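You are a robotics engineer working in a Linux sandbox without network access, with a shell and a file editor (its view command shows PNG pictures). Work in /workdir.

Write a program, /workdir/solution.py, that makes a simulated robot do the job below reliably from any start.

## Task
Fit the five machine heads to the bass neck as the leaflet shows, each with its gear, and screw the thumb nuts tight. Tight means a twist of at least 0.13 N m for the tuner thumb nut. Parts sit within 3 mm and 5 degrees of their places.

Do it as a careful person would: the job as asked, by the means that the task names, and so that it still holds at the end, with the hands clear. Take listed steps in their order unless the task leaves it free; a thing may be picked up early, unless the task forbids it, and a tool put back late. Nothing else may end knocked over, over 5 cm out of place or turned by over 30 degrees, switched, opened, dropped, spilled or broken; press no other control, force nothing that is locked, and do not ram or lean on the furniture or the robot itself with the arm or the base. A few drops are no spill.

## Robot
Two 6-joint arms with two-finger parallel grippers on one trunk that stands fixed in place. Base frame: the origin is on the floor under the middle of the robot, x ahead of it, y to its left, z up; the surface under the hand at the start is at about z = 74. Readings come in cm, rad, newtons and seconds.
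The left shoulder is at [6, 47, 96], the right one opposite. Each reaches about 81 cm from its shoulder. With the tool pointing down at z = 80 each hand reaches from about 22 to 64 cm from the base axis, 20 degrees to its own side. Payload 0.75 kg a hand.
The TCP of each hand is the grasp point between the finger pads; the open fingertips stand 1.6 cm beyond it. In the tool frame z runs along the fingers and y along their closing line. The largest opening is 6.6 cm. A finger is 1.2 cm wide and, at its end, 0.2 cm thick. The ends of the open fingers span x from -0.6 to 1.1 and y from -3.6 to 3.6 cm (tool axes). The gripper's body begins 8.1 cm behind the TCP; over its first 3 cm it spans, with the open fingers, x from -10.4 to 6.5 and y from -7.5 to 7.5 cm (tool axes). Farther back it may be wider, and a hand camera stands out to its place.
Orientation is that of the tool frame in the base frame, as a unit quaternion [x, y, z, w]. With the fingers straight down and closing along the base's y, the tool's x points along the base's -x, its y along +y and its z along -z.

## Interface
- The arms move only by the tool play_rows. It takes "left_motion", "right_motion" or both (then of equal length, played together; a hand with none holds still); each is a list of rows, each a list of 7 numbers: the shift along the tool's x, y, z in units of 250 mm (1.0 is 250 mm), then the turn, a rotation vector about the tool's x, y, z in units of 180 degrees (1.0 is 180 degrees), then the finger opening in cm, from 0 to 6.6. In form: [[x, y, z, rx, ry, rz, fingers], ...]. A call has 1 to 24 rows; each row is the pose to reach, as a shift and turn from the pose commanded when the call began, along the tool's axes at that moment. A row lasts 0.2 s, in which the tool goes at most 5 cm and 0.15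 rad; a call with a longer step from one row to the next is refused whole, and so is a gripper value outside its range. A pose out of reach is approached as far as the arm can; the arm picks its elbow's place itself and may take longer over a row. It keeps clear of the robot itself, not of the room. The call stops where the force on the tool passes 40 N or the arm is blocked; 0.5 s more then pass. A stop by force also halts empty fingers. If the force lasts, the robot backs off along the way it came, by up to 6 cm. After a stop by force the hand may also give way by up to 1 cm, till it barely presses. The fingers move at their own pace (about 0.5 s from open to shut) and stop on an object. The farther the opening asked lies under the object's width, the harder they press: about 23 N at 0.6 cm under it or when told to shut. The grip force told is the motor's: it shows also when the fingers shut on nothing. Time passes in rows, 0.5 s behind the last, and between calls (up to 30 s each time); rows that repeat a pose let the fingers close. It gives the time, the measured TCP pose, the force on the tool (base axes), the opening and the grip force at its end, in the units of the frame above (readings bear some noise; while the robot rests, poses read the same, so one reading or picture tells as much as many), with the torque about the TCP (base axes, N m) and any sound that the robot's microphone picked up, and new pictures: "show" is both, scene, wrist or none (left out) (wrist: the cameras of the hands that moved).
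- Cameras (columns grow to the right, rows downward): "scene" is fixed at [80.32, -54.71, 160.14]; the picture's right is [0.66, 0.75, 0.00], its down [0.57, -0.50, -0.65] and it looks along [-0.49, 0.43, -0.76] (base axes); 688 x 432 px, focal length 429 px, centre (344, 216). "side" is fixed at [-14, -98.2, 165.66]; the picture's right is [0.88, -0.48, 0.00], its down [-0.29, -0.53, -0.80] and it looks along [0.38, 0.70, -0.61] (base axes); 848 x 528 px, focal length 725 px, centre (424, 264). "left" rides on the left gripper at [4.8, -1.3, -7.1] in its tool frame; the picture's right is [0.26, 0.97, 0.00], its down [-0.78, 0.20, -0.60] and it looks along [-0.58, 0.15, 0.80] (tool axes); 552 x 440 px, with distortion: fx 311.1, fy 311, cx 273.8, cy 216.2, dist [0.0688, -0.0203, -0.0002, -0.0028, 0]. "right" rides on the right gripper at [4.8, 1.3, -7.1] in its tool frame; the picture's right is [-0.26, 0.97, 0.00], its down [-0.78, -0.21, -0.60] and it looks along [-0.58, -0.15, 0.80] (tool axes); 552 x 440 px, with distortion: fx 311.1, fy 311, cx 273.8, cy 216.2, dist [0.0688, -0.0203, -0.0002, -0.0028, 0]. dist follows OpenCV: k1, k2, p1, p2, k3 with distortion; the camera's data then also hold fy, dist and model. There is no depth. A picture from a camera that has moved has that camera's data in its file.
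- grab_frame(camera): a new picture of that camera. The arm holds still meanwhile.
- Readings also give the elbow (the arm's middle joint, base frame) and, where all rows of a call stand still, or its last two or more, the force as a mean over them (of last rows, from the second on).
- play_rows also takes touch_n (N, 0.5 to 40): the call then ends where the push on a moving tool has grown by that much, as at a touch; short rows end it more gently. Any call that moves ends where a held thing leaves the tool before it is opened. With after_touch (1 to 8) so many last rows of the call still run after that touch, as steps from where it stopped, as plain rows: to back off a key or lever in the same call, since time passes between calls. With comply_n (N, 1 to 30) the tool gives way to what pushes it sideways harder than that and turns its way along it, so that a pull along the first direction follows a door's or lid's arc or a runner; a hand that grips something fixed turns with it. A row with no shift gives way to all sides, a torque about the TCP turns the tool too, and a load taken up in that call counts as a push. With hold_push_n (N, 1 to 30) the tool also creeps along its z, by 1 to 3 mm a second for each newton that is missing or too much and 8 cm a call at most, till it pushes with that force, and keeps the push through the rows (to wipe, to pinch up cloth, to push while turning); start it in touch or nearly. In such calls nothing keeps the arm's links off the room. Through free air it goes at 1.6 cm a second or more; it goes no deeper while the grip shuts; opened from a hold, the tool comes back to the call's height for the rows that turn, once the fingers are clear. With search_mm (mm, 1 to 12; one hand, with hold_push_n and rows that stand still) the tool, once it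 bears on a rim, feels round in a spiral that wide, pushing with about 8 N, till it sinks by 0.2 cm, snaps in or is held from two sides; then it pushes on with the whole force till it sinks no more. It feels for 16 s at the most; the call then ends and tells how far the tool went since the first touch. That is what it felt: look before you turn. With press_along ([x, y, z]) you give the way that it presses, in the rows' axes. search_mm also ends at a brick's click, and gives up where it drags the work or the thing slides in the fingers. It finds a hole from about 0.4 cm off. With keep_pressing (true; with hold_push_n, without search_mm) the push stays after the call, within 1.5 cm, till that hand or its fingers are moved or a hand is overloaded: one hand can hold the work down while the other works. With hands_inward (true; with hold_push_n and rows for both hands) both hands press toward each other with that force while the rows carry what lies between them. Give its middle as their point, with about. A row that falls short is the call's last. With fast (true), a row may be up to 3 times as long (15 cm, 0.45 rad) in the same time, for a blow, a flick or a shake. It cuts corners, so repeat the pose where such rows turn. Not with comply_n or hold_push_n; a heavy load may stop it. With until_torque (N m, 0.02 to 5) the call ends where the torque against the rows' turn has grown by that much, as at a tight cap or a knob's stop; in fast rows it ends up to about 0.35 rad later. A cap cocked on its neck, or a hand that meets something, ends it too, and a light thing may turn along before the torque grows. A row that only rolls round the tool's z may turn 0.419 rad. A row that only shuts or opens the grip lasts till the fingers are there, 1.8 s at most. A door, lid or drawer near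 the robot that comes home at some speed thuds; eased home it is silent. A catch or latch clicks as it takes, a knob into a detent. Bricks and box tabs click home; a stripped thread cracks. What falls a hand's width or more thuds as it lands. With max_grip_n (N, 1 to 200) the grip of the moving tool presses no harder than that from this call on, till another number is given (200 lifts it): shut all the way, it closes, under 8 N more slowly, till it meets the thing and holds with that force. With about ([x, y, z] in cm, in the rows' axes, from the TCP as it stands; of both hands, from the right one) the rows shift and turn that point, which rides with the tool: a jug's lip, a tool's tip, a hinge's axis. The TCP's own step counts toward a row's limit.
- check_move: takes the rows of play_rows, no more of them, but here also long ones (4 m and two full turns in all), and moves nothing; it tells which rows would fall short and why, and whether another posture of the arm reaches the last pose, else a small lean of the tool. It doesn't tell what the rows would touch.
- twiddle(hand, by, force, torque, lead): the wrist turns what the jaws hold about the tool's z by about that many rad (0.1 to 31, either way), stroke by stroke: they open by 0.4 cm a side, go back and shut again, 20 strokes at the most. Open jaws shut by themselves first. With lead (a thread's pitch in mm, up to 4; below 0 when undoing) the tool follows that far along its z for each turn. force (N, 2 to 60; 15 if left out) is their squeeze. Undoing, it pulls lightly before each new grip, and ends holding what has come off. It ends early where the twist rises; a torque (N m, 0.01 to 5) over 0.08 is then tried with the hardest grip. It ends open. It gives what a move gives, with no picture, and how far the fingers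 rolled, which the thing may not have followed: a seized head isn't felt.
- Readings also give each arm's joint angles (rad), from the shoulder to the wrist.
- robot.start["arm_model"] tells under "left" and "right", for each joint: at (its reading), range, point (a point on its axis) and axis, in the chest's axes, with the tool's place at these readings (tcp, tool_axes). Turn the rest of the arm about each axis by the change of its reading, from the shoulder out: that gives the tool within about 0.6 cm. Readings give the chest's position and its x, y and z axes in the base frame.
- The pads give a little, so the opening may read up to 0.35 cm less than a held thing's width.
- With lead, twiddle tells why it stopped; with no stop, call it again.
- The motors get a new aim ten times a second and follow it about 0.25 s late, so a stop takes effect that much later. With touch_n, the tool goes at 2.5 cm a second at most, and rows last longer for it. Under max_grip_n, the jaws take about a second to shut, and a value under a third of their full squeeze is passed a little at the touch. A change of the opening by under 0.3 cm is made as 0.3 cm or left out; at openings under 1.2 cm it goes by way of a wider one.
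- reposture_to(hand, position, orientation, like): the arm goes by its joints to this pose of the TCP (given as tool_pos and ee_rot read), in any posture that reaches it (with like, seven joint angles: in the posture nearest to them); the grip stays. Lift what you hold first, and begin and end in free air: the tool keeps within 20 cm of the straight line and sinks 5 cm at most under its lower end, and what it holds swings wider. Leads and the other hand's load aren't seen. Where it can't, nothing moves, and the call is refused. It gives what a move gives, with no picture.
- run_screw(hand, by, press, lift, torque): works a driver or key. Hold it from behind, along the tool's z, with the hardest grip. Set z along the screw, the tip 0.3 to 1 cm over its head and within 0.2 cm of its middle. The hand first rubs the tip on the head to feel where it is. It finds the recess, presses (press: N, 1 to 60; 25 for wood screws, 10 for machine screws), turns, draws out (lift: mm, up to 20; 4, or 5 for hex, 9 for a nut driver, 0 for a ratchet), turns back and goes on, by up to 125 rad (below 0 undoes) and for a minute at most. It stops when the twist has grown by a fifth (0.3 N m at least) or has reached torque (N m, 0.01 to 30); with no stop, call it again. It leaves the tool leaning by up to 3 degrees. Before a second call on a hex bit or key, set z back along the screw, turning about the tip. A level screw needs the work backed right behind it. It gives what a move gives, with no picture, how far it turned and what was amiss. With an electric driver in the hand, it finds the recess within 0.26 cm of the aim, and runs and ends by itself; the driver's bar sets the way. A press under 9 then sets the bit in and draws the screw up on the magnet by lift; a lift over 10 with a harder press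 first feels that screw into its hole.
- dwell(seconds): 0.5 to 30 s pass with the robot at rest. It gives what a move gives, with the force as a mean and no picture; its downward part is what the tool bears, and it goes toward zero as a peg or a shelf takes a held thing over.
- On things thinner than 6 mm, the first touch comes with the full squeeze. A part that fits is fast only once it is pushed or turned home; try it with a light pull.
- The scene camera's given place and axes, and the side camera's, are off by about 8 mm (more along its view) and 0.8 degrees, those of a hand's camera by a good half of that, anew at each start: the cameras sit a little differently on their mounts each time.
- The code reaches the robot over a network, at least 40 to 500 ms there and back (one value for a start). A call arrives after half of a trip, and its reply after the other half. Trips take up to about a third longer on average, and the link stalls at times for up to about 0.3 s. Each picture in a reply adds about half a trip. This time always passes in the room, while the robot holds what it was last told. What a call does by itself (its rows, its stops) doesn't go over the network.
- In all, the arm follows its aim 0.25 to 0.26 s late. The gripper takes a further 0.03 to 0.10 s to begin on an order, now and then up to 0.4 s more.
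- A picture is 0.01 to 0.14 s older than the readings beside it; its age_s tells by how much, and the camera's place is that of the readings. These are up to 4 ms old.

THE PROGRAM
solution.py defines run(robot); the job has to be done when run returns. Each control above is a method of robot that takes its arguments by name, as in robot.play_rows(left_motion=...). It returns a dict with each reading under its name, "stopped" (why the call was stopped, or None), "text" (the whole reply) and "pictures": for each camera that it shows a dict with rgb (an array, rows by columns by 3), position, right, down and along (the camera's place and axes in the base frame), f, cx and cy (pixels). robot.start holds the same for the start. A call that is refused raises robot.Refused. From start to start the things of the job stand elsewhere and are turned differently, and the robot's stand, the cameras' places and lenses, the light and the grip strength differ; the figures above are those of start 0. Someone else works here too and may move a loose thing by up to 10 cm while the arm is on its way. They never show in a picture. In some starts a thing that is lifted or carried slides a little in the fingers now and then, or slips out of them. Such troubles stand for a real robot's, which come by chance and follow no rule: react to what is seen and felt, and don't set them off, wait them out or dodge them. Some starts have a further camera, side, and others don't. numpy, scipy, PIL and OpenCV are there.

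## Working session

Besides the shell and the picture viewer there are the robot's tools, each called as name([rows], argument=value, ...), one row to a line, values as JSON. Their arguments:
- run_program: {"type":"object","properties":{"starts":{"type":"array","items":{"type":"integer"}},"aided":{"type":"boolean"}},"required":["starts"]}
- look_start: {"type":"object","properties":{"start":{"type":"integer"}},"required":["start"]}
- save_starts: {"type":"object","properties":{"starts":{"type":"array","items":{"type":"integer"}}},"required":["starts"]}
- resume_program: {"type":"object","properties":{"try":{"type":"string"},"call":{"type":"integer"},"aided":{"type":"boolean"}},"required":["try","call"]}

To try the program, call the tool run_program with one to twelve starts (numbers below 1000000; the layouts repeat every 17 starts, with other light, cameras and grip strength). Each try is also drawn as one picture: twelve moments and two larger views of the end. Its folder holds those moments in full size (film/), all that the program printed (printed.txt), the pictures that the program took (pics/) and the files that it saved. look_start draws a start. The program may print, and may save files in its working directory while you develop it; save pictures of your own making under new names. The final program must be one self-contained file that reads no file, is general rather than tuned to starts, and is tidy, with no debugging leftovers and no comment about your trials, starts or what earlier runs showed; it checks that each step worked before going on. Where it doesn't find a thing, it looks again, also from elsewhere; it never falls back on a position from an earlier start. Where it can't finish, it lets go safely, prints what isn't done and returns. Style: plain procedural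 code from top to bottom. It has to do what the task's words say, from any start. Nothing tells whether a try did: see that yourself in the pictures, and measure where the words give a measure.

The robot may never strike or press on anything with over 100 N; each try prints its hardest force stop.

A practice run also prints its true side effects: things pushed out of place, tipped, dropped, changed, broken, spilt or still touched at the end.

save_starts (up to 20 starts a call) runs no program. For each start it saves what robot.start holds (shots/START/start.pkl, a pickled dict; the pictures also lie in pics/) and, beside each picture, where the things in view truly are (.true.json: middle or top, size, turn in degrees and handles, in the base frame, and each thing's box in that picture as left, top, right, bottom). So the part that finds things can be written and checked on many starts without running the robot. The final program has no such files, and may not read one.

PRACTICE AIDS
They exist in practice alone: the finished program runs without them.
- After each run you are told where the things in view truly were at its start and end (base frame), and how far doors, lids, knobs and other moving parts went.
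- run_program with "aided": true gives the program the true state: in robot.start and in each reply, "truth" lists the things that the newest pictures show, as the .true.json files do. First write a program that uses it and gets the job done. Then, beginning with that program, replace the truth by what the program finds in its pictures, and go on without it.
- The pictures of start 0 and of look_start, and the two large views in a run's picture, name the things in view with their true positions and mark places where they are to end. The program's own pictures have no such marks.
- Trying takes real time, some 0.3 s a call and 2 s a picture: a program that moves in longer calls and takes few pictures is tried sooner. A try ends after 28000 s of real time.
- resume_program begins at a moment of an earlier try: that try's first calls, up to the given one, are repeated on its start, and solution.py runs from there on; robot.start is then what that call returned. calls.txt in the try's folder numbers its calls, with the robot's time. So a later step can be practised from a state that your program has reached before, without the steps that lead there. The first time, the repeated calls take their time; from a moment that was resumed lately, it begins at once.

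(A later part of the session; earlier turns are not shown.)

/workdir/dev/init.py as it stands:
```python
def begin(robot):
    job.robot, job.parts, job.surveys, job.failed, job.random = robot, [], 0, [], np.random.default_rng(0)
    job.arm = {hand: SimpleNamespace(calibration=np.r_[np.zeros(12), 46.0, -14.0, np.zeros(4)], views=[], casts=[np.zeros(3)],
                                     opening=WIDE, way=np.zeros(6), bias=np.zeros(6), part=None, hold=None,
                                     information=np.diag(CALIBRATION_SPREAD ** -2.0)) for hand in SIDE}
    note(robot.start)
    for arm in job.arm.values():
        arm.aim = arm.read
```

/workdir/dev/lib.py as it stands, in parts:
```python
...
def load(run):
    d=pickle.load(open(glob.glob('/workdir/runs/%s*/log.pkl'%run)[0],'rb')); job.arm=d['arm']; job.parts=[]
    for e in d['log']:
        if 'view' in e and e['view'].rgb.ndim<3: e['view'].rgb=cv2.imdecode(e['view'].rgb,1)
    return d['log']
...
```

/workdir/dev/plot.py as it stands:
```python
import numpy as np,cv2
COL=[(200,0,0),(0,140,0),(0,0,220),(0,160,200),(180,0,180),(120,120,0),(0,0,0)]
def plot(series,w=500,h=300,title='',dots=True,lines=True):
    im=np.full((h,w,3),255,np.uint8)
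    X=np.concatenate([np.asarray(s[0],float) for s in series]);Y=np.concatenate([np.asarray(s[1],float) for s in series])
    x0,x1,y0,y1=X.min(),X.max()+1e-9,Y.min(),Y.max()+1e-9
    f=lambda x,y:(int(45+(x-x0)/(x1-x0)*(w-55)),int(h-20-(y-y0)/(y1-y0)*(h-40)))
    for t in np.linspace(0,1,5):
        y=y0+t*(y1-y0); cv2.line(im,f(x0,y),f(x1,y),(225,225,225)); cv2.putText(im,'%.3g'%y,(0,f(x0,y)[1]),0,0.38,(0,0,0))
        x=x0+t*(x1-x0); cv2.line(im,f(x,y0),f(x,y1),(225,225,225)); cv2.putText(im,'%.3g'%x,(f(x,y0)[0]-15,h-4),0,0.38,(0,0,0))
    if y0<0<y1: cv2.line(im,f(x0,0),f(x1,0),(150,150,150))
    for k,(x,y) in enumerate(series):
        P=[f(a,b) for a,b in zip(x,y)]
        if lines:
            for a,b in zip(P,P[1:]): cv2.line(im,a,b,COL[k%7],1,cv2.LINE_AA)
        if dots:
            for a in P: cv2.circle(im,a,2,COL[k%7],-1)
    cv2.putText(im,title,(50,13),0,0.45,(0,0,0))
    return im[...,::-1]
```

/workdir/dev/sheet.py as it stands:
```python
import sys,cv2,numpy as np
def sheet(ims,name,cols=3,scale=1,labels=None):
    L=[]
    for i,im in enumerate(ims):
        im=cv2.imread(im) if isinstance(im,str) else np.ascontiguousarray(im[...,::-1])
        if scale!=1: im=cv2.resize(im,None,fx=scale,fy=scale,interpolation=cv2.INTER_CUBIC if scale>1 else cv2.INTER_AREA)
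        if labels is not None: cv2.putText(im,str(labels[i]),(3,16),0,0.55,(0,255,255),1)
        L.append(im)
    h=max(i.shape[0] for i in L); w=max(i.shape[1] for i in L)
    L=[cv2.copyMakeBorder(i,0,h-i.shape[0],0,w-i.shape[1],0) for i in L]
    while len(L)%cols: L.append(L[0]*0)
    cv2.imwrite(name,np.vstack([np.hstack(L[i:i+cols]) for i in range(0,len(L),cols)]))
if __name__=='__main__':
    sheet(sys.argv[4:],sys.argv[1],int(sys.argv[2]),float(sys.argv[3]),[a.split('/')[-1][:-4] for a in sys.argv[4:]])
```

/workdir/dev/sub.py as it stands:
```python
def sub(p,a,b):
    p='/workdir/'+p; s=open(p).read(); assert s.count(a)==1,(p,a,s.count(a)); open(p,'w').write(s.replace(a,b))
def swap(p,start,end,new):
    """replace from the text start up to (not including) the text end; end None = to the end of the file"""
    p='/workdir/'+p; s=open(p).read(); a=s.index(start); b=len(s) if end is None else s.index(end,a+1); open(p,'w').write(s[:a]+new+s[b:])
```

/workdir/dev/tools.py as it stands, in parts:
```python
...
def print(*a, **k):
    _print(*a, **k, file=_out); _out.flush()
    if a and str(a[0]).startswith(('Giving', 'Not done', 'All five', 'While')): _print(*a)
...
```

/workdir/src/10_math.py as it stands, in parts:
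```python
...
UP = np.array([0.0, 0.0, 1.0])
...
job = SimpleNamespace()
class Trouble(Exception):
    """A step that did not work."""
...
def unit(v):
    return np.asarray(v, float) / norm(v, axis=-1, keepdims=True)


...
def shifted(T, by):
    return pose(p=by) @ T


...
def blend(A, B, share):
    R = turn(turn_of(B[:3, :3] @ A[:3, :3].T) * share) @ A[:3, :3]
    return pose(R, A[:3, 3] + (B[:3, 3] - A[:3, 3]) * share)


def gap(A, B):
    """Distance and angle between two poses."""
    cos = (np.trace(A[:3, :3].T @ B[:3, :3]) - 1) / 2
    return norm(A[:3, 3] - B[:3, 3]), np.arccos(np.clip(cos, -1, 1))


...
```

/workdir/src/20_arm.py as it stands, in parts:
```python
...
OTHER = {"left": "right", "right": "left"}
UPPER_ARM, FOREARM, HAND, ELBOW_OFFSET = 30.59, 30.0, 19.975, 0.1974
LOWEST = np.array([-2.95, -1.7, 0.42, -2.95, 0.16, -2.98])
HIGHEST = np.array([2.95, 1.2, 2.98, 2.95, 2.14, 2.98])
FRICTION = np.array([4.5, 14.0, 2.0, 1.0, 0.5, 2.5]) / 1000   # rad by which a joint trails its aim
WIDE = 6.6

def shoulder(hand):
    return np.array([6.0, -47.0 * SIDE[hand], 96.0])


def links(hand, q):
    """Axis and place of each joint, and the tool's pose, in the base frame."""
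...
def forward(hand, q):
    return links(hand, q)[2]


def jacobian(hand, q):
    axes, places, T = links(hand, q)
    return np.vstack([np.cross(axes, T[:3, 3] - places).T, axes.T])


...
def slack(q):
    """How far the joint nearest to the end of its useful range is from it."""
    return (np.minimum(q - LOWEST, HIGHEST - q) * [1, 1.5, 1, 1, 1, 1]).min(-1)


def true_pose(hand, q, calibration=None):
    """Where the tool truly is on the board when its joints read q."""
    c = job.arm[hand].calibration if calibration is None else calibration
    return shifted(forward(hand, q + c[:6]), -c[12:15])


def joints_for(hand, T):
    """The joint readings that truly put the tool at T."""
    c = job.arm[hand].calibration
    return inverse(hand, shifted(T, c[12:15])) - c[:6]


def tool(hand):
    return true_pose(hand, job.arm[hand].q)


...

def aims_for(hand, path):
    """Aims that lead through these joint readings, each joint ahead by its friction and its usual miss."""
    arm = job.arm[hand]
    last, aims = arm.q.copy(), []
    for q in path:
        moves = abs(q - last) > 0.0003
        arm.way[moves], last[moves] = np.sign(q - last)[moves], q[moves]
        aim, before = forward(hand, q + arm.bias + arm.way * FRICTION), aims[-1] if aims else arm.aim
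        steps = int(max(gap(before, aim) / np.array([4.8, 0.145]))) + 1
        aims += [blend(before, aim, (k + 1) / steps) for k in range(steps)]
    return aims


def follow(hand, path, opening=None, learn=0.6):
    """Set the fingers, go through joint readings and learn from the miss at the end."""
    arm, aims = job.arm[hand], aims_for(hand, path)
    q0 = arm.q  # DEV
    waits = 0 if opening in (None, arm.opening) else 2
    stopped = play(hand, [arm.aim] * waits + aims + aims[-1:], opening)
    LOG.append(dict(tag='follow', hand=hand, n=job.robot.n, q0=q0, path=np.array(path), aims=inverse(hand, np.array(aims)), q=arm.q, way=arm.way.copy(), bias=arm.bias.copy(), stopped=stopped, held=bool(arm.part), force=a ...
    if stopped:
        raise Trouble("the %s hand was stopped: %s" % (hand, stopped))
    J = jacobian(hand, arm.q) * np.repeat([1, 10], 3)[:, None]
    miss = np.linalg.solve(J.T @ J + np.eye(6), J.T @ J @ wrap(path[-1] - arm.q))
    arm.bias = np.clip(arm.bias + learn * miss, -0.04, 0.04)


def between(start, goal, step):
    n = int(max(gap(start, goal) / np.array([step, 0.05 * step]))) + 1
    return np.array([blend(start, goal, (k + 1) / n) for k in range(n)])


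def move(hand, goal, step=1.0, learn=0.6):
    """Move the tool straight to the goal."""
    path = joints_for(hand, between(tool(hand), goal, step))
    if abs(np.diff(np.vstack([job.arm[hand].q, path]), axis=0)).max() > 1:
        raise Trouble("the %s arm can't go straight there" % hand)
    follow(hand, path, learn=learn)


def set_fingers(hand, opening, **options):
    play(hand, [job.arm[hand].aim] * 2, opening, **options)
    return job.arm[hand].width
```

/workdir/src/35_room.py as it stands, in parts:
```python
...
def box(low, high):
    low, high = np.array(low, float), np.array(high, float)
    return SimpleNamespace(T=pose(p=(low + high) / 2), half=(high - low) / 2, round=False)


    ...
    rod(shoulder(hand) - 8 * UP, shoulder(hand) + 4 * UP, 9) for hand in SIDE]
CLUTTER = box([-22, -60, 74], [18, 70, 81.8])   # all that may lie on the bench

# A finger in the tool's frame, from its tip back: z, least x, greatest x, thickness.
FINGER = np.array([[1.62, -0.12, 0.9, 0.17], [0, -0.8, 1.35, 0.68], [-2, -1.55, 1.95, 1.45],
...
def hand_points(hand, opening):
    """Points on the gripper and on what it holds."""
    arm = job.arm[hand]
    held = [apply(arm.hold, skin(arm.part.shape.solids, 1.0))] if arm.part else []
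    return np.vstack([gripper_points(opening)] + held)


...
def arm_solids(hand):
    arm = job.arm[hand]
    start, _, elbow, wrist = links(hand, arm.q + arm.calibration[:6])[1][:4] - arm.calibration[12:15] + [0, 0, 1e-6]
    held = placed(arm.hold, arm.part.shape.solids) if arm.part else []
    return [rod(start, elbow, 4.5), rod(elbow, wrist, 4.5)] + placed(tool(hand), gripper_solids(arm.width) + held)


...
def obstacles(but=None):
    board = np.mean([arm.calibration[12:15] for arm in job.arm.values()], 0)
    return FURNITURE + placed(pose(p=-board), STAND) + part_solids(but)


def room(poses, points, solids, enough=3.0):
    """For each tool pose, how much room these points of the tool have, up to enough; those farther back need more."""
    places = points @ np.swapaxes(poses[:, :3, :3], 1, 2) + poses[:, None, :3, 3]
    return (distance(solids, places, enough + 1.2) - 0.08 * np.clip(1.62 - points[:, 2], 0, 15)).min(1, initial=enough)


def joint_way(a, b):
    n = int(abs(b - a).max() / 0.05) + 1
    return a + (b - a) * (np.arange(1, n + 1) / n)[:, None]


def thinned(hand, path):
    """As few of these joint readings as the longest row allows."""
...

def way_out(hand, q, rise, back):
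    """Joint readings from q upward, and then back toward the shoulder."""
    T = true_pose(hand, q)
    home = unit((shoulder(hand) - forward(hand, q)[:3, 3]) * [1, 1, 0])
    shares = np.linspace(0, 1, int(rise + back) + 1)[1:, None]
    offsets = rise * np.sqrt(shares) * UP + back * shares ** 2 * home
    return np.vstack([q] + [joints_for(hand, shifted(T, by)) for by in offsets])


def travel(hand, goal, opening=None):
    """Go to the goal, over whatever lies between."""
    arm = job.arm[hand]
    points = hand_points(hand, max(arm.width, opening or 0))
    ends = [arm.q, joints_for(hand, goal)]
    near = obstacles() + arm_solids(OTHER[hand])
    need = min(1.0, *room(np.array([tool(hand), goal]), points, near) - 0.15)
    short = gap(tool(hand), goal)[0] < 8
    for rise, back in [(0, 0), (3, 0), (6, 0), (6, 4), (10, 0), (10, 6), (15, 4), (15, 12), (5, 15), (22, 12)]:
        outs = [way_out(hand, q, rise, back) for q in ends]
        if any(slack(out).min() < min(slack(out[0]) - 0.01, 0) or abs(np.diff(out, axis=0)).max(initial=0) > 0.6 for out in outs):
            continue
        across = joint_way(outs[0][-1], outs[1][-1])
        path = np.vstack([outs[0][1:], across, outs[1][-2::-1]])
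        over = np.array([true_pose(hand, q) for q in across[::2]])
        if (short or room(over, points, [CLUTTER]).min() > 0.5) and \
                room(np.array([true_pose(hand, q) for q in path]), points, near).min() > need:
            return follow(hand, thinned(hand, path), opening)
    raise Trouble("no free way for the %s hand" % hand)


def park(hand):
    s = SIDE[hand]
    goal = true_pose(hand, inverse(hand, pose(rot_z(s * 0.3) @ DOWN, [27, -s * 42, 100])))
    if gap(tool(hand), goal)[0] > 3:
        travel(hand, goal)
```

```bash
cd /workdir && for s in 1 3 7; do echo == $s; grep -vE "^(machine|gear|thumb)" runs/042_start$s/out.txt | tail -32 | cut -c1-190; done
```

```text
== 1
162 t382 l lower 2.88 got [0.1  0.02 2.83] at [ 5.2  11.46 83.68] F [-1.9  5.2  1. ] M [ 0.09 -0.05 -0.12] w 0.64 g 33 
163 t383 l lower 2.55 got [0.08 0.02 2.68] at [ 5.19 11.46 83.54] F [-11.1  17.5   1.1] M [-0.01 -0.11 -0.11] w 0.64 g 33 
IN machine head after 0 [0.08 0.02 2.68]
164 t384 l lower 1.70 got [0.05 0.01 1.8 ] at [ 5.16 11.45 82.66] F [-3.2  5.4  2.3] M [ 0.13  0.07 -0.04] w 0.64 g 33 
165 t386 l lower 0.80 got [0.03 0.04 0.79] at [ 5.14 11.47 81.65] F [-5.3 10.4  2.5] M [ 0.11  0.12 -0.03] w 0.64 g 33 
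166 t388 l lower -0.20 got [ 0.05 -0.09  0.11] at [ 5.17 11.35 80.97] F [-11.6  19.2   5.6] M [-0.05 -0.02 -0.03] w 0.64 g 33 
SEAT machine head 1 [ 0.1  -0.05  0.07] [ 0.2 -0.2 -0.3] q 0.72
PLAN 178 t415 machine head 2 left stud -20.0 [-12.2  39.3  77.6] tilt 58.0 [ 1.9  9.6 79.2] 0.78 q 0.60
   last look q 0.52 [ 0.06 -0.06  0.02] 0.7
   last look q 0.51 [-0.    0.01 -0.  ] 0.1
185 t430 l at part at [-10.67  37.94  79.06] F [ 6.9 -6.8 -5.4] M [0.14 0.03 0.04] w 1.85 g 0 miss [ 0.16 -0.15  0.16] [ 0.  -0.3 -0. ] 
186 t431 l shut at [-10.62  37.92  79.14] F [ 7.  -5.8  0.3] M [0.16 0.04 0.02] w 0.34 g 33 miss [ 0.21 -0.17  0.24] [-0.1 -0.4  0. ] 
   hold n 216 share 0.98 like 0.50 w 0.34 [ 0.05 -0.01 -0.09] [-0.1  0.2  0. ]
   hold n 158 share 0.81 like 0.76 w 0.34 [0.03 0.27 0.02] [18.  -0.5 -1. ]
Trying again: the machine head sits too crooked in the fingers
193 t448 l lower 0.00 got [-0.07 -0.11  0.1 ] at [-10.57  37.64  78.95] F [-7.7  8.   6.5] M [-0.11  0.07 -0.06] w 0.36 g 34 
  ! 195 play_rows left joints allow a turn about the tool's z of: [2.967, -2.967] | stops so far: 1, the hardest at 40 N | stopped in row 7 (left hand): the force on the tool passed its limi
And then: the left hand was stopped: stopped in row 7 (left hand): the force on the tool passed its limit at 40 N (the readings are from after the stop); the commanded pose is now the measur
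  ! 197 play_rows left joints allow a turn about the tool's z of: [2.967, -2.967] | stops so far: 2, the hardest at 40 N | stopped in row 5 (left hand): the force on the tool passed its limi
And then: the left hand was stopped: stopped in row 5 (left hand): the force on the tool passed its limit at 40 N (the readings are from after the stop); the commanded pose is now the measur
  ! 199 play_rows left joints allow a turn about the tool's z of: [2.967, -2.967] | stops so far: 3, the hardest at 42 N | stopped in row 5 (left hand): the force on the tool passed its limi
And then: the left hand was stopped: stopped in row 5 (left hand): the force on the tool passed its limit at 42 N (the readings are from after the stop); the commanded pose is now the measur
Giving up: the hands can't be freed
  ! 201 play_rows left hand out of reach, approached as far as the arm can: row 4 (row 4: joint 5 at its end (1 is at the shoulder); short by 0.7 cm and 0.0 rad) | left joints allow a turn a
While clearing the hands: the left hand was stopped: stopped in row 5 (left hand): the force on the tool passed its limit at 40 N (the readings are from after the stop); the commanded pose i
While clearing the hands: no free way for the left hand
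Not done at hole 1: no gear, thumb nut
Not done at hole 2: no gear, thumb nut
Not done at hole 3: no machine head, gear, thumb nut
Not done at hole 4: no machine head, gear, thumb nut
Not done at hole 5: no machine head, gear, thumb nut
END 201 460.3 cpu 85.44669011
== 3
326 t637 r lower 3.40 got [0.03 0.02 3.42] at [ 2.02  9.15 84.43] F [13.2 11.1 -2.8] M [-0.13  0.02 -0.1 ] w 0.64 g 33 
327 t638 r lower 2.90 got [0.08 0.08 3.39] at [ 2.06  9.19 84.4 ] F [1.9 1.5 7.4] M [-0.21  0.15 -0.11] w 0.64 g 33 
328 t640 r lower 3.09 got [0.02 0.11 3.39] at [ 2.    9.23 84.4 ] F [2.9 1.  5.9] M [-0.02  0.17 -0.03] w 0.64 g 33 
329 t641 r lower 3.70 got [-0.11 -0.06  3.41] at [ 1.9   9.17 84.42] F [-5.4 -4.4  1. ] M [ 0.04 -0.17  0.12] w 0.64 g 33 
   hold n 139 share 0.99 like 0.80 w 0.64 [0.03 0.05 0.26] [15.   3.  -6.3]
331 t644 r lower 3.50 got [ 0.03 -0.06  3.43] at [ 2.03  8.99 84.41] F [-11.6  -7.3   0.6] M [ 0.06 -0.17 -0.06] w 0.64 g 33 
332 t645 r lower 2.90 got [0.11 0.11 3.41] at [ 2.1   9.14 84.38] F [2.1 0.7 9.2] M [-0.2   0.15 -0.04] w 0.64 g 33 
333 t646 r lower 3.11 got [0.1  0.11 3.41] at [ 2.09  9.14 84.38] F [-4.8 -2.5  6. ] M [ 0.   -0.05 -0.1 ] w 0.64 g 33 
334 t647 r lower 3.70 got [-0.17 -0.12  3.45] at [ 1.94  9.03 84.42] F [-10.8  -9.2  -0.4] M [ 0.15 -0.04  0.1 ] w 0.64 g 33 
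   hold n 138 share 0.95 like 0.80 w 0.64 [0.02 0.07 0.24] [15.5  3.8 -6.5]
336 t649 r lower 3.50 got [-0.02 -0.05  3.41] at [ 1.97  8.99 84.41] F [-4.6 -2.8  2.1] M [-0.09  0.05 -0.08] w 0.64 g 33 
337 t650 r lower 3.40 got [0.11 0.03 3.4 ] at [ 2.1   9.06 84.4 ] F [1.5 1.2 3.1] M [-0.12  0.05  0.04] w 0.64 g 33 
338 t651 r lower 3.30 got [0.1  0.05 3.39] at [ 2.08  9.08 84.39] F [3.  0.9 4.6] M [ 0.1  -0.07  0.08] w 0.64 g 33 
339 t652 r lower 2.90 got [-0.07  0.47  3.29] at [ 1.9   9.5  84.29] F [9.1 6.4 7.6] M [-0.09  0.04  0.1 ] w 0.64 g 33 
340 t653 r lower 2.99 got [-0.14  0.42  3.31] at [ 1.84  9.45 84.31] F [-4.8 -2.   4.1] M [ 0.09 -0.18 -0.09] w 0.64 g 34 
341 t654 r lower 3.70 got [-0.31 -0.22  3.41] at [ 1.55  9.25 84.41] F [-11.2  -8.5  -0.4] M [ 0.12 -0.04  0.07] w 0.64 g 33 
Trying again: the machine head doesn't go in
  ! 345 play_rows right joints allow a turn about the tool's z of: [3.84, -2.094] | stops so far: 1, the hardest at 40 N | stopped in row 9 (right hand): the force on the tool passed its lim
And then: the right hand was stopped: stopped in row 9 (right hand): the force on the tool passed its limit at 40 N (the readings are from after the stop); the commanded pose is now the meas
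  ! 348 play_rows right joints allow a turn about the tool's z of: [3.84, -2.094] | stops so far: 2, the hardest at 40 N | stopped in row 9 (right hand): the force on the tool passed its lim
And then: the right hand was stopped: stopped in row 9 (right hand): the force on the tool passed its limit at 40 N (the readings are from after the stop); the commanded pose is now the meas
  ! 351 play_rows right joints allow a turn about the tool's z of: [3.84, -2.094] | stops so far: 3, the hardest at 40 N | stopped in row 9 (right hand): the force on the tool passed its lim
And then: the right hand was stopped: stopped in row 9 (right hand): the force on the tool passed its limit at 40 N (the readings are from after the stop); the commanded pose is now the meas
Giving up: the hands can't be freed
  ! 354 play_rows right joints allow a turn about the tool's z of: [3.84, -2.094] | stops so far: 4, the hardest at 40 N | stopped in row 8 (right hand): the force on the tool passed its lim
While clearing the hands: the right hand was stopped: stopped in row 8 (right hand): the force on the tool passed its limit at 40 N (the readings are from after the stop); the commanded pose
Not done at hole 1: no gear, thumb nut
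Not done at hole 2: no gear, thumb nut
Not done at hole 3: no machine head, gear, thumb nut
Not done at hole 4: no machine head, gear, thumb nut
Not done at hole 5: no machine head, gear, thumb nut
END 356 690.4 cpu 94.355750434
== 7
checkpoint over call 79 clock 184.2
CLEAR? [-1.9  6.6 75.8] 0.7789112358056987 2.3319872346939334
   last look q 0.74 [ 0.02 -0.   -0.  ] 0.1
   last look q 0.79 [-0.02  0.01 -0.  ] 0.0
94 t249 r at part at [-2.4   6.69 77.33] F [-2.8 -1.7  2.9] M [-0.05  0.13  0.07] w 2.90 g 0 miss [0.11 0.17 0.22] [ 0.5 -0.5  0. ] 
95 t251 r shut at [-2.34  6.63 77.33] F [-8.4 -6.3  4.6] M [ 0.02 -0.1   0.01] w 1.66 g 30 miss [0.18 0.11 0.22] [ 0.6 -0.3 -0.1] 
   hold n 17 share 0.98 like 0.89 w 1.66 [ 0.01 -0.01  0.05] [-0.  -2.1 -0. ]
   hold n 17 share 0.63 like 0.84 w 1.66 [ 0.02 -0.03  0.16] [-0.1  0.4 -0. ]
102 t268 r lower 0.80 got [-0.2  -0.09  0.81] at [-13.23  -8.09  78.14] F [-7.7 -5.4  2.2] M [-0.09  0.01 -0.04] w 1.66 g 30 
103 t270 r lower 0.00 got [ 0.08 -0.02  0.23] at [-12.98  -8.03  77.57] F [-4.3 -3.5  3. ] M [0.   0.11 0.04] w 1.66 g 29 
CLEAR? [-3.7  3.1 75.8] 0.20594289390719736 0.20594289390719736
PLAN 112 t295 machine head 0 left stud and worm 28.0 [ 9.5 29.9 78.5] tilt 9.0 [ 6.1 17.4 79.2] 0.34 q 0.67
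   last look q 0.49 [ 0.02 -0.03  0.18] 0.4
   last look q 0.50 [ 0.   -0.    0.02] 1.5
119 t308 l at part at [ 8.58 30.49 80.56] F [-12.5   7.9   1.5] M [0.11 0.02 0.12] w 3.80 g 0 miss [-0.04  0.06 -0.11] [0.1 0.2 0.2] 
120 t310 l shut at [ 8.61 30.48 80.56] F [-16.4  10.5   1.5] M [-0.08 -0.07  0.05] w 2.57 g 30 miss [-0.01  0.05 -0.11] [0.1 0.2 0.2] 
   hold n 215 share 0.95 like 0.54 w 2.57 [ 0.01 -0.03 -0.12] [-1.6 -0.8 -0.7]
   hold n 219 share 0.98 like 0.60 w 2.57 [ 0.02 -0.03 -0.19] [-2.8 -2.1 -0.7]
  ! 125 play_rows left joints allow a turn about the tool's z of: [0.698, -5.411] | stops so far: 1, the hardest at 40 N | stopped in row 3 (left hand): the force on the tool passed its limi
Trying again: the left hand was stopped: stopped in row 3 (left hand): the force on the tool passed its limit at 40 N (the readings are from after the stop); the commanded pose is now the me
And then: no free way for the left hand
And then: no free way for the left hand
And then: no free way for the left hand
Giving up: the hands can't be freed
While clearing the hands: no free way for the left hand
Not done at hole 1: no machine head, gear, thumb nut
Not done at hole 2: no machine head, gear, thumb nut
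Not done at hole 3: no machine head, gear, thumb nut
Not done at hole 4: no machine head, gear, thumb nut
Not done at hole 5: no machine head, gear, thumb nut
END 131 331.8 cpu 70.347288133
```

```bash
cd /workdir && cat > dev/t_fr.py <<'E'
exec(open('/workdir/dev/lib.py').read())
rows=[]
for run in sorted(glob.glob('/workdir/runs/042_*')):
    L=[e for e in pickle.load(open(run+'/log.pkl','rb'))['log'] if e['tag']=='follow']
    for e in L:
        if e['stopped']: continue
        rows.append(dict(st=int(run.split('start')[1]),hand=e['hand'],n=e['n'],q0=e['q0'],q=e['q'],aim=e['aims'][-1],path=e['path'],way=e['way'],bias=e['bias'],held=e['held'],F=e['force']))
pickle.dump(rows,open('/tmp/fr.pkl','wb'))
for r in rows:
    if r['st']==3 and 318<=r['n']<=341: print(r['n'],'q',r['q'].round(2),'want',((r['path'][-1]-r['q0'])*1e3).round(),'did',((r['q']-r['q0'])*1e3).round(),'lag',((r['aim']-r['q'])*1e3).round())
E
python3 dev/t_fr.py
```

```text
318 q [0.65 0.82 1.   0.01 1.3  2.07] want [ -81.  -79.  143.  200. -152.  -98.] did [ -80.  -88.  160.  199. -160.  -97.] lag [ -4. -32.  15.   1.  -9.  -1.]
319 q [0.65 0.82 1.   0.01 1.3  2.07] want [ -1.  10. -16.   1.   6.  -1.] did [-1.  2. -2.  3. -3. -1.] lag [-4.  0.  5. -2. -3. -1.]
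320 q [0.65 0.82 1.   0.01 1.3  2.08] want [  0.   9. -12.  -2.   6.   0.] did [-0. -1.  3.  0. -3.  4.] lag [-3.  7. -4. -5.  2.  1.]
321 q [0.66 0.84 0.98 0.01 1.31 2.08] want [  0.  15. -10.  -2.  -0.  -4.] did [  5.  14. -24.  -5.  11.  -1.] lag [  1.   5.  16.  -2. -14.  -6.]
322 q [0.66 0.84 0.98 0.01 1.31 2.08] want [-5. -0. 11.  2. -7. -3.] did [-0. -1.  1.  0. -0. -0.] lag [ -8. -25.  17.   0. -10.  -5.]
323 q [0.65 0.84 0.97 0.   1.33 2.08] want [ -1.   0. -11.   2.  14.   2.] did [ -1.   6. -13.  -1.  19.   2.] lag [-3. -3.  5.  1. -7.  2.]
325 q [0.65 0.8  1.04 0.03 1.25 2.05] want [-10. -50.  93.  23. -94. -35.] did [ -9. -42.  80.  20. -87. -31.] lag [ -5. -33.  20.   0. -10.  -7.]
326 q [0.64 0.8  1.05 0.03 1.24 2.04] want [ -1.  -7.  15.   2. -10.  -4.] did [-1. -4.  8.  0. -4. -1.] lag [ -5. -33.  21.   1. -13.  -8.]
327 q [0.64 0.8  1.06 0.03 1.23 2.04] want [ -1.   3.  12.   2. -17.  -4.] did [ -1.  -3.   8.   4. -12.  -3.] lag [ -4.   3.  23.  -1. -16.  -8.]
328 q [0.65 0.8  1.06 0.03 1.23 2.04] want [ 0.  4.  3. -2. -1. -1.] did [ 3. -0.  0. -5.  1. -1.] lag [  2.   0.  21.   1. -13.  -7.]
329 q [0.65 0.79 1.06 0.03 1.24 2.04] want [ -1.  -0. -11.   3.  15.   3.] did [-1. -1.  1.  3.  5. -1.] lag [-5. -2.  2. -0.  1.  1.]
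331 q [0.63 0.8  1.04 0.07 1.26 2.01] want [-19.   8. -16.  46.  19. -30.] did [-18.  10. -17.  41.  20. -28.] lag [ -5.  -5.  15.   5. -10.  -9.]
332 q [0.63 0.8  1.05 0.08 1.24 2.01] want [ -1.   6.   8.   5. -15.  -3.] did [ -1.  -1.   3.   7. -11.  -5.] lag [ -5.   2.  23.   1. -14.  -6.]
333 q [0.63 0.8  1.05 0.08 1.24 2.  ] want [ 0.  4.  2. -2.  1.  2.] did [ 0. -0.  0.  0. -0. -3.] lag [-5. -0. 20. -1. -8.  2.]
334 q [0.63 0.81 1.04 0.08 1.26 2.01] want [  1.   3. -16.  -3.  21.   8.] did [-0.  4. -9. -0. 19.  5.] lag [ 5. -5.  7. -1. -8. -0.]
336 q [0.62 0.81 1.04 0.09 1.27 1.99] want [ -5.   0.  -2.  13.   2. -13.] did [ -5.   1.  -1.  11.   1. -17.] lag [-5. -5. 13.  5. -9. -5.]
337 q [0.62 0.81 1.04 0.1  1.26 1.99] want [ 0.  0. -0.  2. -2.  3.] did [-2.  0.  0.  6. -7. -3.] lag [-3. -5. 14. -0. -5.  5.]
338 q [0.62 0.81 1.04 0.09 1.26 1.99] want [ 2.  1.  1. -5.  3.  6.] did [ 1. -0.  1. -2. -1.  3.] lag [ 7. -4. 18. -3. -3.  5.]
339 q [0.63 0.81 1.05 0.09 1.24 2.  ] want [ 1.  6.  5. -2. -6.  2.] did [  9.  -2.   7.  -2. -15.   3.] lag [-2.  4. 15. -3.  4.  3.]
340 q [0.63 0.81 1.04 0.09 1.25 2.  ] want [-8.  7. -4. -1. 11. -1.] did [-0.  0. -1.  1.  5. -0.] lag [-10.   3.  11.  -3.   2.  -1.]
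341 q [0.63 0.81 1.04 0.09 1.27 2.  ] want [  1.   4. -21.  -2.  27.  10.] did [ 1.  1. -5. -4. 24.  8.] lag [ 5. -1. -2. -1. -2.  6.]
```

```bash
cd /workdir && cat > dev/t_fr2.py <<'E'
exec(open('/workdir/dev/lib.py').read())
rows=pickle.load(open('/tmp/fr.pkl','rb'))
R=[]
for r in rows:
    P=np.vstack([r['q0'],r['path']]); last=P[-1]-P[max(len(P)-3,0)]; fin=P[-1]-P[-2]
    T=forward(r['hand'],r['q'])
    ax,pl,T=links(r['hand'],r['q'])
    com=pl[3]+T[:3,2]*9
    lev=[np.cross(com-pl[j],-UP)@ax[j] for j in range(6)]
    R.append((r['st'],r['hand']=='left',T[2,3],np.where((abs(last)>0.02)&(np.sign(fin)==np.sign(last))&(abs(fin)>0.004),np.sign(last),0),r['aim']-r['q'],np.array(lev),r['q'],r['held'],len(P)))
for j in range(6):
    S=[x for x in R if x[3][j]!=0 and x[2]>84.8]
    w=np.array([x[3][j] for x in S]); y=np.array([x[4][j] for x in S])*1e3; lev=np.array([x[5][j] for x in S])/10
    g=np.array([x[0]*2+x[1] for x in S]); G=(g[:,None]==np.unique(g)).astype(float)
    for name,A in (('const',np.c_[w,np.ones(len(w))]),('load',np.c_[w,w*abs(lev),lev,np.ones(len(w))]),('load+start',np.c_[w,w*abs(lev),lev,G]),('load*start',np.c_[w,w*abs(lev),G*lev[:,None],G]),('all*start',np.c_[G*w[:,None],G*lev[:,None],G])):
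        c=np.linalg.lstsq(A,y,rcond=None)[0]; res=y-A@c
        print(j,name,len(y),c[:4].round(1) if name!='all*start' else c[:G.shape[1]].round(0),'sd %.1f mad %.1f'%(res.std(),1.48*np.median(abs(res))),'lev %.1f..%.1f'%(np.percentile(lev,5),np.percentile(lev,95)))
E
python3 dev/t_fr2.py
```

```text
0 const 946 [2.3 1.5] sd 5.1 mad 4.1 lev 0.0..0.0
0 load 946 [2.3 0.  0.  1.5] sd 5.1 mad 4.1 lev 0.0..0.0
0 load+start 946 [ 2.2  0.  -0.   1.9] sd 4.9 mad 4.1 lev 0.0..0.0
0 load*start 946 [2.2 0.  0.  0. ] sd 4.9 mad 4.1 lev 0.0..0.0
0 all*start 946 [2. 2. 3. 2. 4. 1. 2. 2. 1. 2. 5. 1. 2. 3. 3. 2. 2. 2. 2. 3. 3. 1. 3. 2.] sd 4.8 mad 3.9 lev 0.0..0.0
1 const 1071 [ 7.8 -5. ] sd 11.0 mad 9.8 lev 2.1..6.0
1 load 1071 [ 1.4  2.2 -5.5 17.5] sd 6.9 mad 5.5 lev 2.1..6.0
1 load+start 1071 [ 0.9  2.3 -5.4 12.9] sd 6.0 mad 5.3 lev 2.1..6.0
1 load*start 1071 [ 0.8  2.3 -4.4 -4. ] sd 5.8 mad 5.2 lev 2.1..6.0
1 all*start 1071 [ 8. 10. 10. 10. 14. 12. 12. 13. 11. 12. 14. 12. 12. 10.  9. 14. 12. 13. 15. 11. 13. 12. 15. 12.] sd 6.0 mad 5.4 lev 2.1..6.0
2 const 1141 [6.4 0.3] sd 12.0 mad 10.4 lev 2.5..3.3
2 load 1141 [  3.8   0.9   9.2 -26.8] sd 11.7 mad 10.5 lev 2.5..3.3
2 load+start 1141 [  4.    0.7   5.9 -18.4] sd 10.7 mad 10.1 lev 2.5..3.3
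2 load*start 1141 [ 5.6  0.2  0.6 -2. ] sd 10.5 mad 9.5 lev 2.5..3.3
2 all*start 1141 [ 4.  6.  4.  3.  6.  6.  5.  5.  7.  8.  6.  7.  4.  4.  5. 11.  5.  6.  1.  5.  8.  8.  9.  9.] sd 10.3 mad 9.7 lev 2.5..3.3
3 const 1055 [ 2.8 -7.6] sd 9.1 mad 9.7 lev -0.5..0.5
3 load 1055 [ 3.1  0.9  4.6 -7.3] sd 9.0 mad 9.4 lev -0.5..0.5
3 load+start 1055 [  3.1   0.8   3.  -10.8] sd 8.3 mad 8.6 lev -0.5..0.5
3 load*start 1055 [3.1 0.4 6.7 7.3] sd 8.1 mad 8.6 lev -0.5..0.5
3 all*start 1055 [ 4.  3.  1.  1.  3.  0.  6.  3.  3.  3.  2.  4.  2.  2.  5.  4.  5.  3. -1.  2.  2.  3.  3.  4.] sd 8.0 mad 8.6 lev -0.5..0.5
4 const 1103 [ 3.5 -0.7] sd 10.0 mad 8.6 lev -0.3..0.4
4 load 1103 [  2.2   4.2 -11.5  -0.3] sd 9.6 mad 8.6 lev -0.3..0.4
4 load+start 1103 [ 2.2  3.3 -8.8 10.8] sd 8.4 mad 7.8 lev -0.3..0.4
4 load*start 1103 [  2.2   4.1 -12.7  -2.6] sd 8.3 mad 7.5 lev -0.3..0.4
4 all*start 1103 [ 6.  4. -1.  2.  2.  2.  1.  4.  1.  1.  5.  3. -1.  1.  1.  4.  0.  3. -1.  1.  2.  4.  3.  6.] sd 8.1 mad 7.3 lev -0.3..0.4
5 const 1089 [5.6 5.1] sd 9.4 mad 8.9 lev -0.0..0.0
5 load 1089 [ 5.6 -0.  -0.   5.1] sd 9.4 mad 8.9 lev -0.0..0.0
5 load+start 1089 [ 5.4  0.   0.  14.2] sd 8.6 mad 7.8 lev -0.0..0.0
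5 load*start 1089 [ 5.4  0.   0.  -0. ] sd 8.6 mad 7.8 lev -0.0..0.0
5 all*start 1089 [7. 4. 7. 6. 6. 4. 4. 3. 7. 6. 8. 3. 3. 6. 5. 7. 2. 5. 4. 6. 6. 6. 5. 4.] sd 8.5 mad 7.6 lev -0.0..0.0
```

```bash
cd /workdir && cat > dev/t_fr3.py <<'E'
exec(open('/workdir/dev/lib.py').read())
rows=pickle.load(open('/tmp/fr.pkl','rb'))
R=[]
for r in rows:
    P=np.vstack([r['q0'],r['path']]); last=P[-1]-P[max(len(P)-3,0)]; fin=P[-1]-P[-2]
    ax,pl,T=links(r['hand'],r['q'])
    com=pl[3]+T[:3,2]*9
    lev=np.array([np.cross(com-pl[j],-UP)@ax[j] for j in range(6)])/10
    if T[2,3]>84.8: R.append(dict(g=r['st']*2+(r['hand']=='left'),n=r['n'],w=np.sign(fin)*(abs(fin)>0.004),fin=fin,y=(r['aim']-r['q'])*1e3,lev=lev,q=r['q'],tot=P[-1]-P[0]))
g=np.array([x['g'] for x in R]); Y=np.array([x['y'] for x in R]); W=np.array([x['w'] for x in R]); Q=np.array([x['q'] for x in R]); LV=np.array([x['lev'] for x in R]); FIN=np.array([x['fin'] for x in R]); TOT=np.array([x['tot'] for x in R]); N=np.array([x['n'] for x in R])
G=(g[:,None]==np.unique(g)).astype(float); RES=np.zeros_like(Y)
for j in range(6):
    A=np.c_[W[:,j],W[:,j]*abs(LV[:,j]),LV[:,j],G]; c=np.linalg.lstsq(A,Y[:,j],rcond=None)[0]; RES[:,j]=res=Y[:,j]-A@c
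    best=[]
    for f in np.r_[np.arange(0.5,60,0.25),np.arange(60,400,0.5)]:
        e=np.exp(1j*f*Q[:,j]); best.append((abs((res*e).mean())*2,np.mean([abs((res*e)[g==k].mean())*2 for k in np.unique(g)]),f))
    print(j,len(res),'sd %.1f'%res.std(),'common',np.round(max(best),1),'per arm',np.round(max(best,key=lambda b:b[1]),1),'typ %.1f'%np.median([b[1] for b in best]))
    B=np.c_[FIN,TOT,np.clip(FIN,-.02,.02),np.sin(Q),np.cos(Q),np.ones(len(res))]; c=np.linalg.lstsq(B,res,rcond=None)[0]; print('    with moves sd %.1f'%(res-B@c).std(),c[:18].round(0))
    same=(g[1:]==g[:-1]); big=abs(TOT[1:]).max(1)>0.3
    print('    corr to previous: small moves %.2f big %.2f'%(np.corrcoef(res[1:][same&~big],res[:-1][same&~big])[0,1],np.corrcoef(res[1:][same&big],res[:-1][same&big])[0,1]))
print(np.corrcoef(RES.T).round(2))
E
python3 dev/t_fr3.py
```

```text
0 1535 sd 5.1 common [2.4 2.8 4.8] per arm [2.4 2.8 4.8] typ 1.6
    with moves sd 4.3 [-64.  14.   4.  20.   8.  10.   2.  -2.  -1.  -0.  -2.   0. 152. -20.  -4. -56.   4. -11.]
    corr to previous: small moves 0.27 big -0.03
1 1535 sd 8.1 common [1.6 2.9 5. ] per arm [1.3 3.1 3.2] typ 2.0
    with moves sd 7.6 [-29.  19.   6.   3. -24.  -7.   2.  -0.   2.  -0.   2.   0.   7.  13. -51.  -3.  51.  22.]
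    corr to previous: small moves 0.26 big 0.23
2 1535 sd 11.1 common [8.1 8.5 2.2] per arm [8.1 8.5 2.2] typ 3.1
    with moves sd 8.5 [  0. -36. -25.   2. -12.   9.  -0.   2.   1.   1.   1.  -1.  32.  -4. 102. -45. -36. -11.]
    corr to previous: small moves 0.52 big 0.20
3 1535 sd 7.9 common [ 3.1  3.3 13. ] per arm [ 2.3  3.4 31.5] typ 2.4
    with moves sd 5.1 [  2. -10.  -9.  -6.   0.  -5.   1.  -2.  -1.   0.  -0.  -0. -48.  19. -11. -36. -19. -14.]
    corr to previous: small moves 0.66 big 0.25
4 1535 sd 8.7 common [ 3.4  3.7 14. ] per arm [ 3.   4.  11.8] typ 2.5
    with moves sd 6.8 [ 17.  19.  10.   9.  14.   1.   0.  -1.  -0.  -1.  -2.   0. -38.   2.  -0. -16.  -5.  13.]
    corr to previous: small moves 0.52 big 0.18
5 1535 sd 8.2 common [3.2 3.8 4. ] per arm [3.2 3.8 4. ] typ 2.3
    with moves sd 6.8 [-18.  44.  39.  14.  28.  11.  -1.   0.   0.  -1.  -1.   1.  67. -60. -29. -34. -11.  -9.]
    corr to previous: small moves 0.56 big 0.15
[[ 1.   -0.   -0.23 -0.35  0.26  0.54]
 [-0.    1.   -0.43  0.07  0.37 -0.06]
 [-0.23 -0.43  1.    0.38 -0.79 -0.32]
 [-0.35  0.07  0.38  1.   -0.36 -0.76]
 [ 0.26  0.37 -0.79 -0.36  1.    0.31]
 [ 0.54 -0.06 -0.32 -0.76  0.31  1.  ]]
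```

```bash
cd /workdir && cat > dev/t_fr4.py <<'E'
exec(open('/workdir/dev/lib.py').read())
rows=pickle.load(open('/tmp/fr.pkl','rb'))
R=[]
for r in rows:
    P=np.vstack([r['q0'],r['path']]); fin=P[-1]-P[-2]; last=P[-1]-P[max(len(P)-4,0)]
    ax,pl,T=links(r['hand'],r['q'])
    lev=lambda c,j: np.cross(c-pl[j],-UP)@ax[j]/10
    hand=pl[3]+T[:3,2]*9; fore=(pl[2]+pl[3])/2; upper=(pl[1]+pl[2])/2
    L=np.array([lev(hand,j)+(0.4*lev(fore,j) if j<3 else 0)+(0.4*lev(upper,j) if j<2 else 0) for j in range(6)])
    if T[2,3]>84.8: R.append(dict(g=r['st']*2+(r['hand']=='left'),w=r['way'],sure=(abs(last)>0.012)&(np.sign(last)==r['way']),y=(r['aim']-r['q'])*1e3,lev=L,J=jacobian(r['hand'],r['q']),held=r['held']))
R=[x for x in R if x['sure'][:3].all()]
print(len(R))
gs=sorted({x['g'] for x in R})
def feats(x,kind):
    F=[np.diag(x['w'])]
    if kind>0: F+=[np.diag(x['w']*abs(x['lev']))[:,[1,2,4]],np.diag(x['lev'])[:,[1,2,3,4]]]
    F.append(np.eye(6))
    if kind>1: F.append(np.hstack([np.diag(x['lev'])[:,[1,2]]*(x['g']==k) for k in gs[1:]]))
    return np.hstack(F)
for kind in range(3):
    Wt=np.repeat([1,25],3)[:,None]/1e3
    A=np.vstack([Wt*x['J']@feats(x,kind) for x in R]); b=np.concatenate([(Wt*x['J'])@x['y'] for x in R])
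    c=np.linalg.lstsq(A,b,rcond=None)[0]; res=(b-A@c).reshape(-1,6)
    print(kind,c[:19].round(1),'\n   sd',res.std(0).round(3))
print(np.percentile([x['lev'] for x in R],[5,50,95],axis=0))
E
python3 dev/t_fr4.py
```

```text
957
0 [ 3.7 10.8  8.1  2.   3.2  5.5 -0.3 -6.3 -1.2 -6.8  0.9  3. ] 
   sd [0.182 0.167 0.252 0.24  0.209 0.129]
1 [ 3.7  0.7  9.1  2.1  1.7  5.5  1.7 -0.5  2.9 -1.7 -2.9  2.8 -0.7 -0.3  5.3  6.6 -6.5  1.7  3. ] 
   sd [0.171 0.164 0.207 0.208 0.154 0.135]
2 [ 3.7  0.4 10.6  2.1  1.7  5.5  1.7 -0.9  2.5 -2.4 -0.9  3.  -0.5 -0.2  4.7  5.9 -6.8  1.6  3.3] 
   sd [0.146 0.162 0.2   0.204 0.144 0.135]
[[ 0.     2.18   2.952 -0.555 -0.356 -0.   ]
 [ 0.     6.025  3.561 -0.036  0.024  0.   ]
 [ 0.     8.232  3.899  0.484  0.389  0.   ]]
```

```bash
cd /workdir && cat dev/sub.py && cp -r src old/src6 && python3 - <<'E'
exec(open('/workdir/dev/sub.py').read())
A='src/20_arm.py'
sub(A,'''FRICTION = np.array([4.5, 14.0, 2.0, 1.0, 0.5, 2.5]) / 1000   # rad by which a joint trails its aim
''','''FRICTION = np.array([4.3, 14.0, 5.5, 2.0, 1.5, 4.5]) / 1000   # rad by which a joint trails its aim
''')
sub(A,'''    return (np.minimum(q - LOWEST, HIGHEST - q) * [1, 1.5, 1, 1, 1, 1]).min(-1)
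''','''    return (np.minimum(q - LOWEST, HIGHEST - q) * [1, 1.5, 0.6, 1, 1, 1]).min(-1)
''')
swap(A,'def aims_for(','def follow(','''def friction(q):
    """The shoulder's friction grows with the arm's outreach."""
    outreach = UPPER_ARM * np.sin(q[1] + ELBOW_OFFSET) + FOREARM * np.sin(q[1] + q[2])
    return FRICTION * [1, np.clip(outreach / 50, 0.3, 1.2), 1, 1, 1, 1]


def aims_for(hand, path):
    """Aims that lead through these joint readings, each joint ahead by its friction and its usual miss."""
    arm = job.arm[hand]
    last, aims = arm.q.copy(), []
    for q in path:
        moves = abs(q - last) > 0.0003
        arm.way[moves], last[moves] = np.sign(q - last)[moves], q[moves]
        aim, before = forward(hand, q + arm.bias + arm.way * friction(q)), aims[-1] if aims else arm.aim
        steps = int(max(gap(before, aim) / np.array([4.8, 0.145]))) + 1
        aims += [blend(before, aim, (k + 1) / steps) for k in range(steps)]
    return aims


''')
swap(A,'def between(','def set_fingers(','''def move(hand, goal, step=1.0, learn=0.6):
    """Move the tool straight to the goal."""
    start, q = tool(hand), job.arm[hand].q
    n = int(max(*gap(start, goal) / np.array([step, 0.05 * step]), *abs(joints_for(hand, goal) - q) / 0.08)) + 1
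    path = joints_for(hand, np.array([blend(start, goal, (k + 1) / n) for k in range(n)]))
    if abs(np.diff(np.vstack([q, path]), axis=0)).max() > 0.6 or slack(path).min() < min(slack(q) - 0.02, -0.08):
        raise Trouble("the %s arm can't go straight there" % hand)
    follow(hand, path, learn=learn)


def settle(hand, goal, near):
    """Move the tool to the goal, and again while it stays farther off than near."""
    for _ in range(4):
        move(hand, goal, 0.3)
        if gap(tool(hand), goal)[0] < near:
            return


''')
R='src/35_room.py'
swap(R,'def way_out(','def park(','''def way_out(hand, q, rise, back):
    """Joint readings from q upward, and then back toward the shoulder."""
    T = true_pose(hand, q)
    home = unit((shoulder(hand) - forward(hand, q)[:3, 3]) * [1, 1, 0])
    shares = np.linspace(0, 1, int(rise + back) + 1)[1:, None]
    offsets = rise * np.sqrt(shares) * UP + back * shares ** 2 * home
    return np.vstack([q] + [joints_for(hand, shifted(T, by)) for by in offsets])


def raised(q, angle):
    """Joint readings from q on, with the shoulder alone lifting the arm."""
    return q - np.arange(0, angle, 0.015)[:, None] * [0, 1, 0, 0, 0, 0]


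def workable(path):
    return slack(path).min() >= min(slack(path[0]) - 0.01, 0) and abs(np.diff(path, axis=0)).max(initial=0) < 0.6


def travel(hand, goal, opening=None):
    """Go to the goal, over whatever lies between."""
    arm = job.arm[hand]
    points, near = hand_points(hand, max(arm.width, opening or 0)), obstacles() + arm_solids(OTHER[hand])
    need = min(1.0, *room(np.array([tool(hand), goal]), points, near) - 0.15)
    clutter = [CLUTTER] if gap(tool(hand), goal)[0] > 8 else []

    def free(path, solids, least):
        return room(np.array([true_pose(hand, q) for q in path]), points, solids).min() > least

    outs = []
    for q in (arm.q, joints_for(hand, goal)):
        ways = [way_out(hand, q, rise, back) for rise, back in WAYS_OUT] + [raised(q, angle) for angle in (0.2, 0.35)]
        outs.append([way for way in ways if workable(way) and free(way[-1:], clutter, 0.5)])
    for first, last in sorted(((a, b) for a in outs[0] for b in outs[1]), key=lambda pair: len(pair[0]) + len(pair[1])):
        across = joint_way(first[-1], last[-1])
        path = np.vstack([first[1:], across, last[-2::-1]])
        if free(across[::2], clutter, 0.5) and free(path, near, need):
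            return follow(hand, thinned(hand, path), opening)
    raise Trouble("no free way for the %s hand" % hand)


def withdraw(hand):
    """Get the hand out of a tight spot by the short way that leaves it the most room; after a stop, by another."""
    arm, tried = job.arm[hand], []
    for _ in range(3):
        T, points, near = tool(hand), hand_points(hand, arm.width), obstacles() + arm_solids(OTHER[hand])
        home = unit((shoulder(hand) - arm.read[:3, 3]) * [1, 1, 0])
        ways = [joints_for(hand, np.array([shifted(T, by * unit(direction)) for by in np.arange(0, 5, 0.6)]))
                for direction in (UP, -T[:3, 2], UP - T[:3, 2], UP + home)] + [raised(arm.q, 0.1)]
        merits = [room(np.array([true_pose(hand, q) for q in way]), points, near, 1.0).mean()
                  if workable(way) and k not in tried else -np.inf for k, way in enumerate(ways)]
        tried.append(int(np.argmax(merits)))
        try:
            return follow(hand, ways[tried[-1]][1:])
        except Trouble as trouble:
            print("While drawing back:", trouble)
    raise Trouble("the %s hand is stuck" % hand)


''')
sub(R,'''CLUTTER = box([-22, -60, 74], [18, 70, 81.8])   # all that may lie on the bench
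''','''CLUTTER = box([-22, -60, 74], [18, 70, 81.8])   # all that may lie on the bench
WAYS_OUT = [(0, 0), (3, 0), (6, 0), (6, 4), (10, 0), (10, 6), (15, 4), (15, 12), (5, 15), (22, 12)]   # up, and back
''')
E
```

```text
def sub(p,a,b):
    p='/workdir/'+p; s=open(p).read(); assert s.count(a)==1,(p,a,s.count(a)); open(p,'w').write(s.replace(a,b))
def swap(p,start,end,new):
    """replace from the text start up to (not including) the text end; end None = to the end of the file"""
    p='/workdir/'+p; s=open(p).read(); a=s.index(start); b=len(s) if end is None else s.index(end,a+1); open(p,'w').write(s[:a]+new+s[b:])
```

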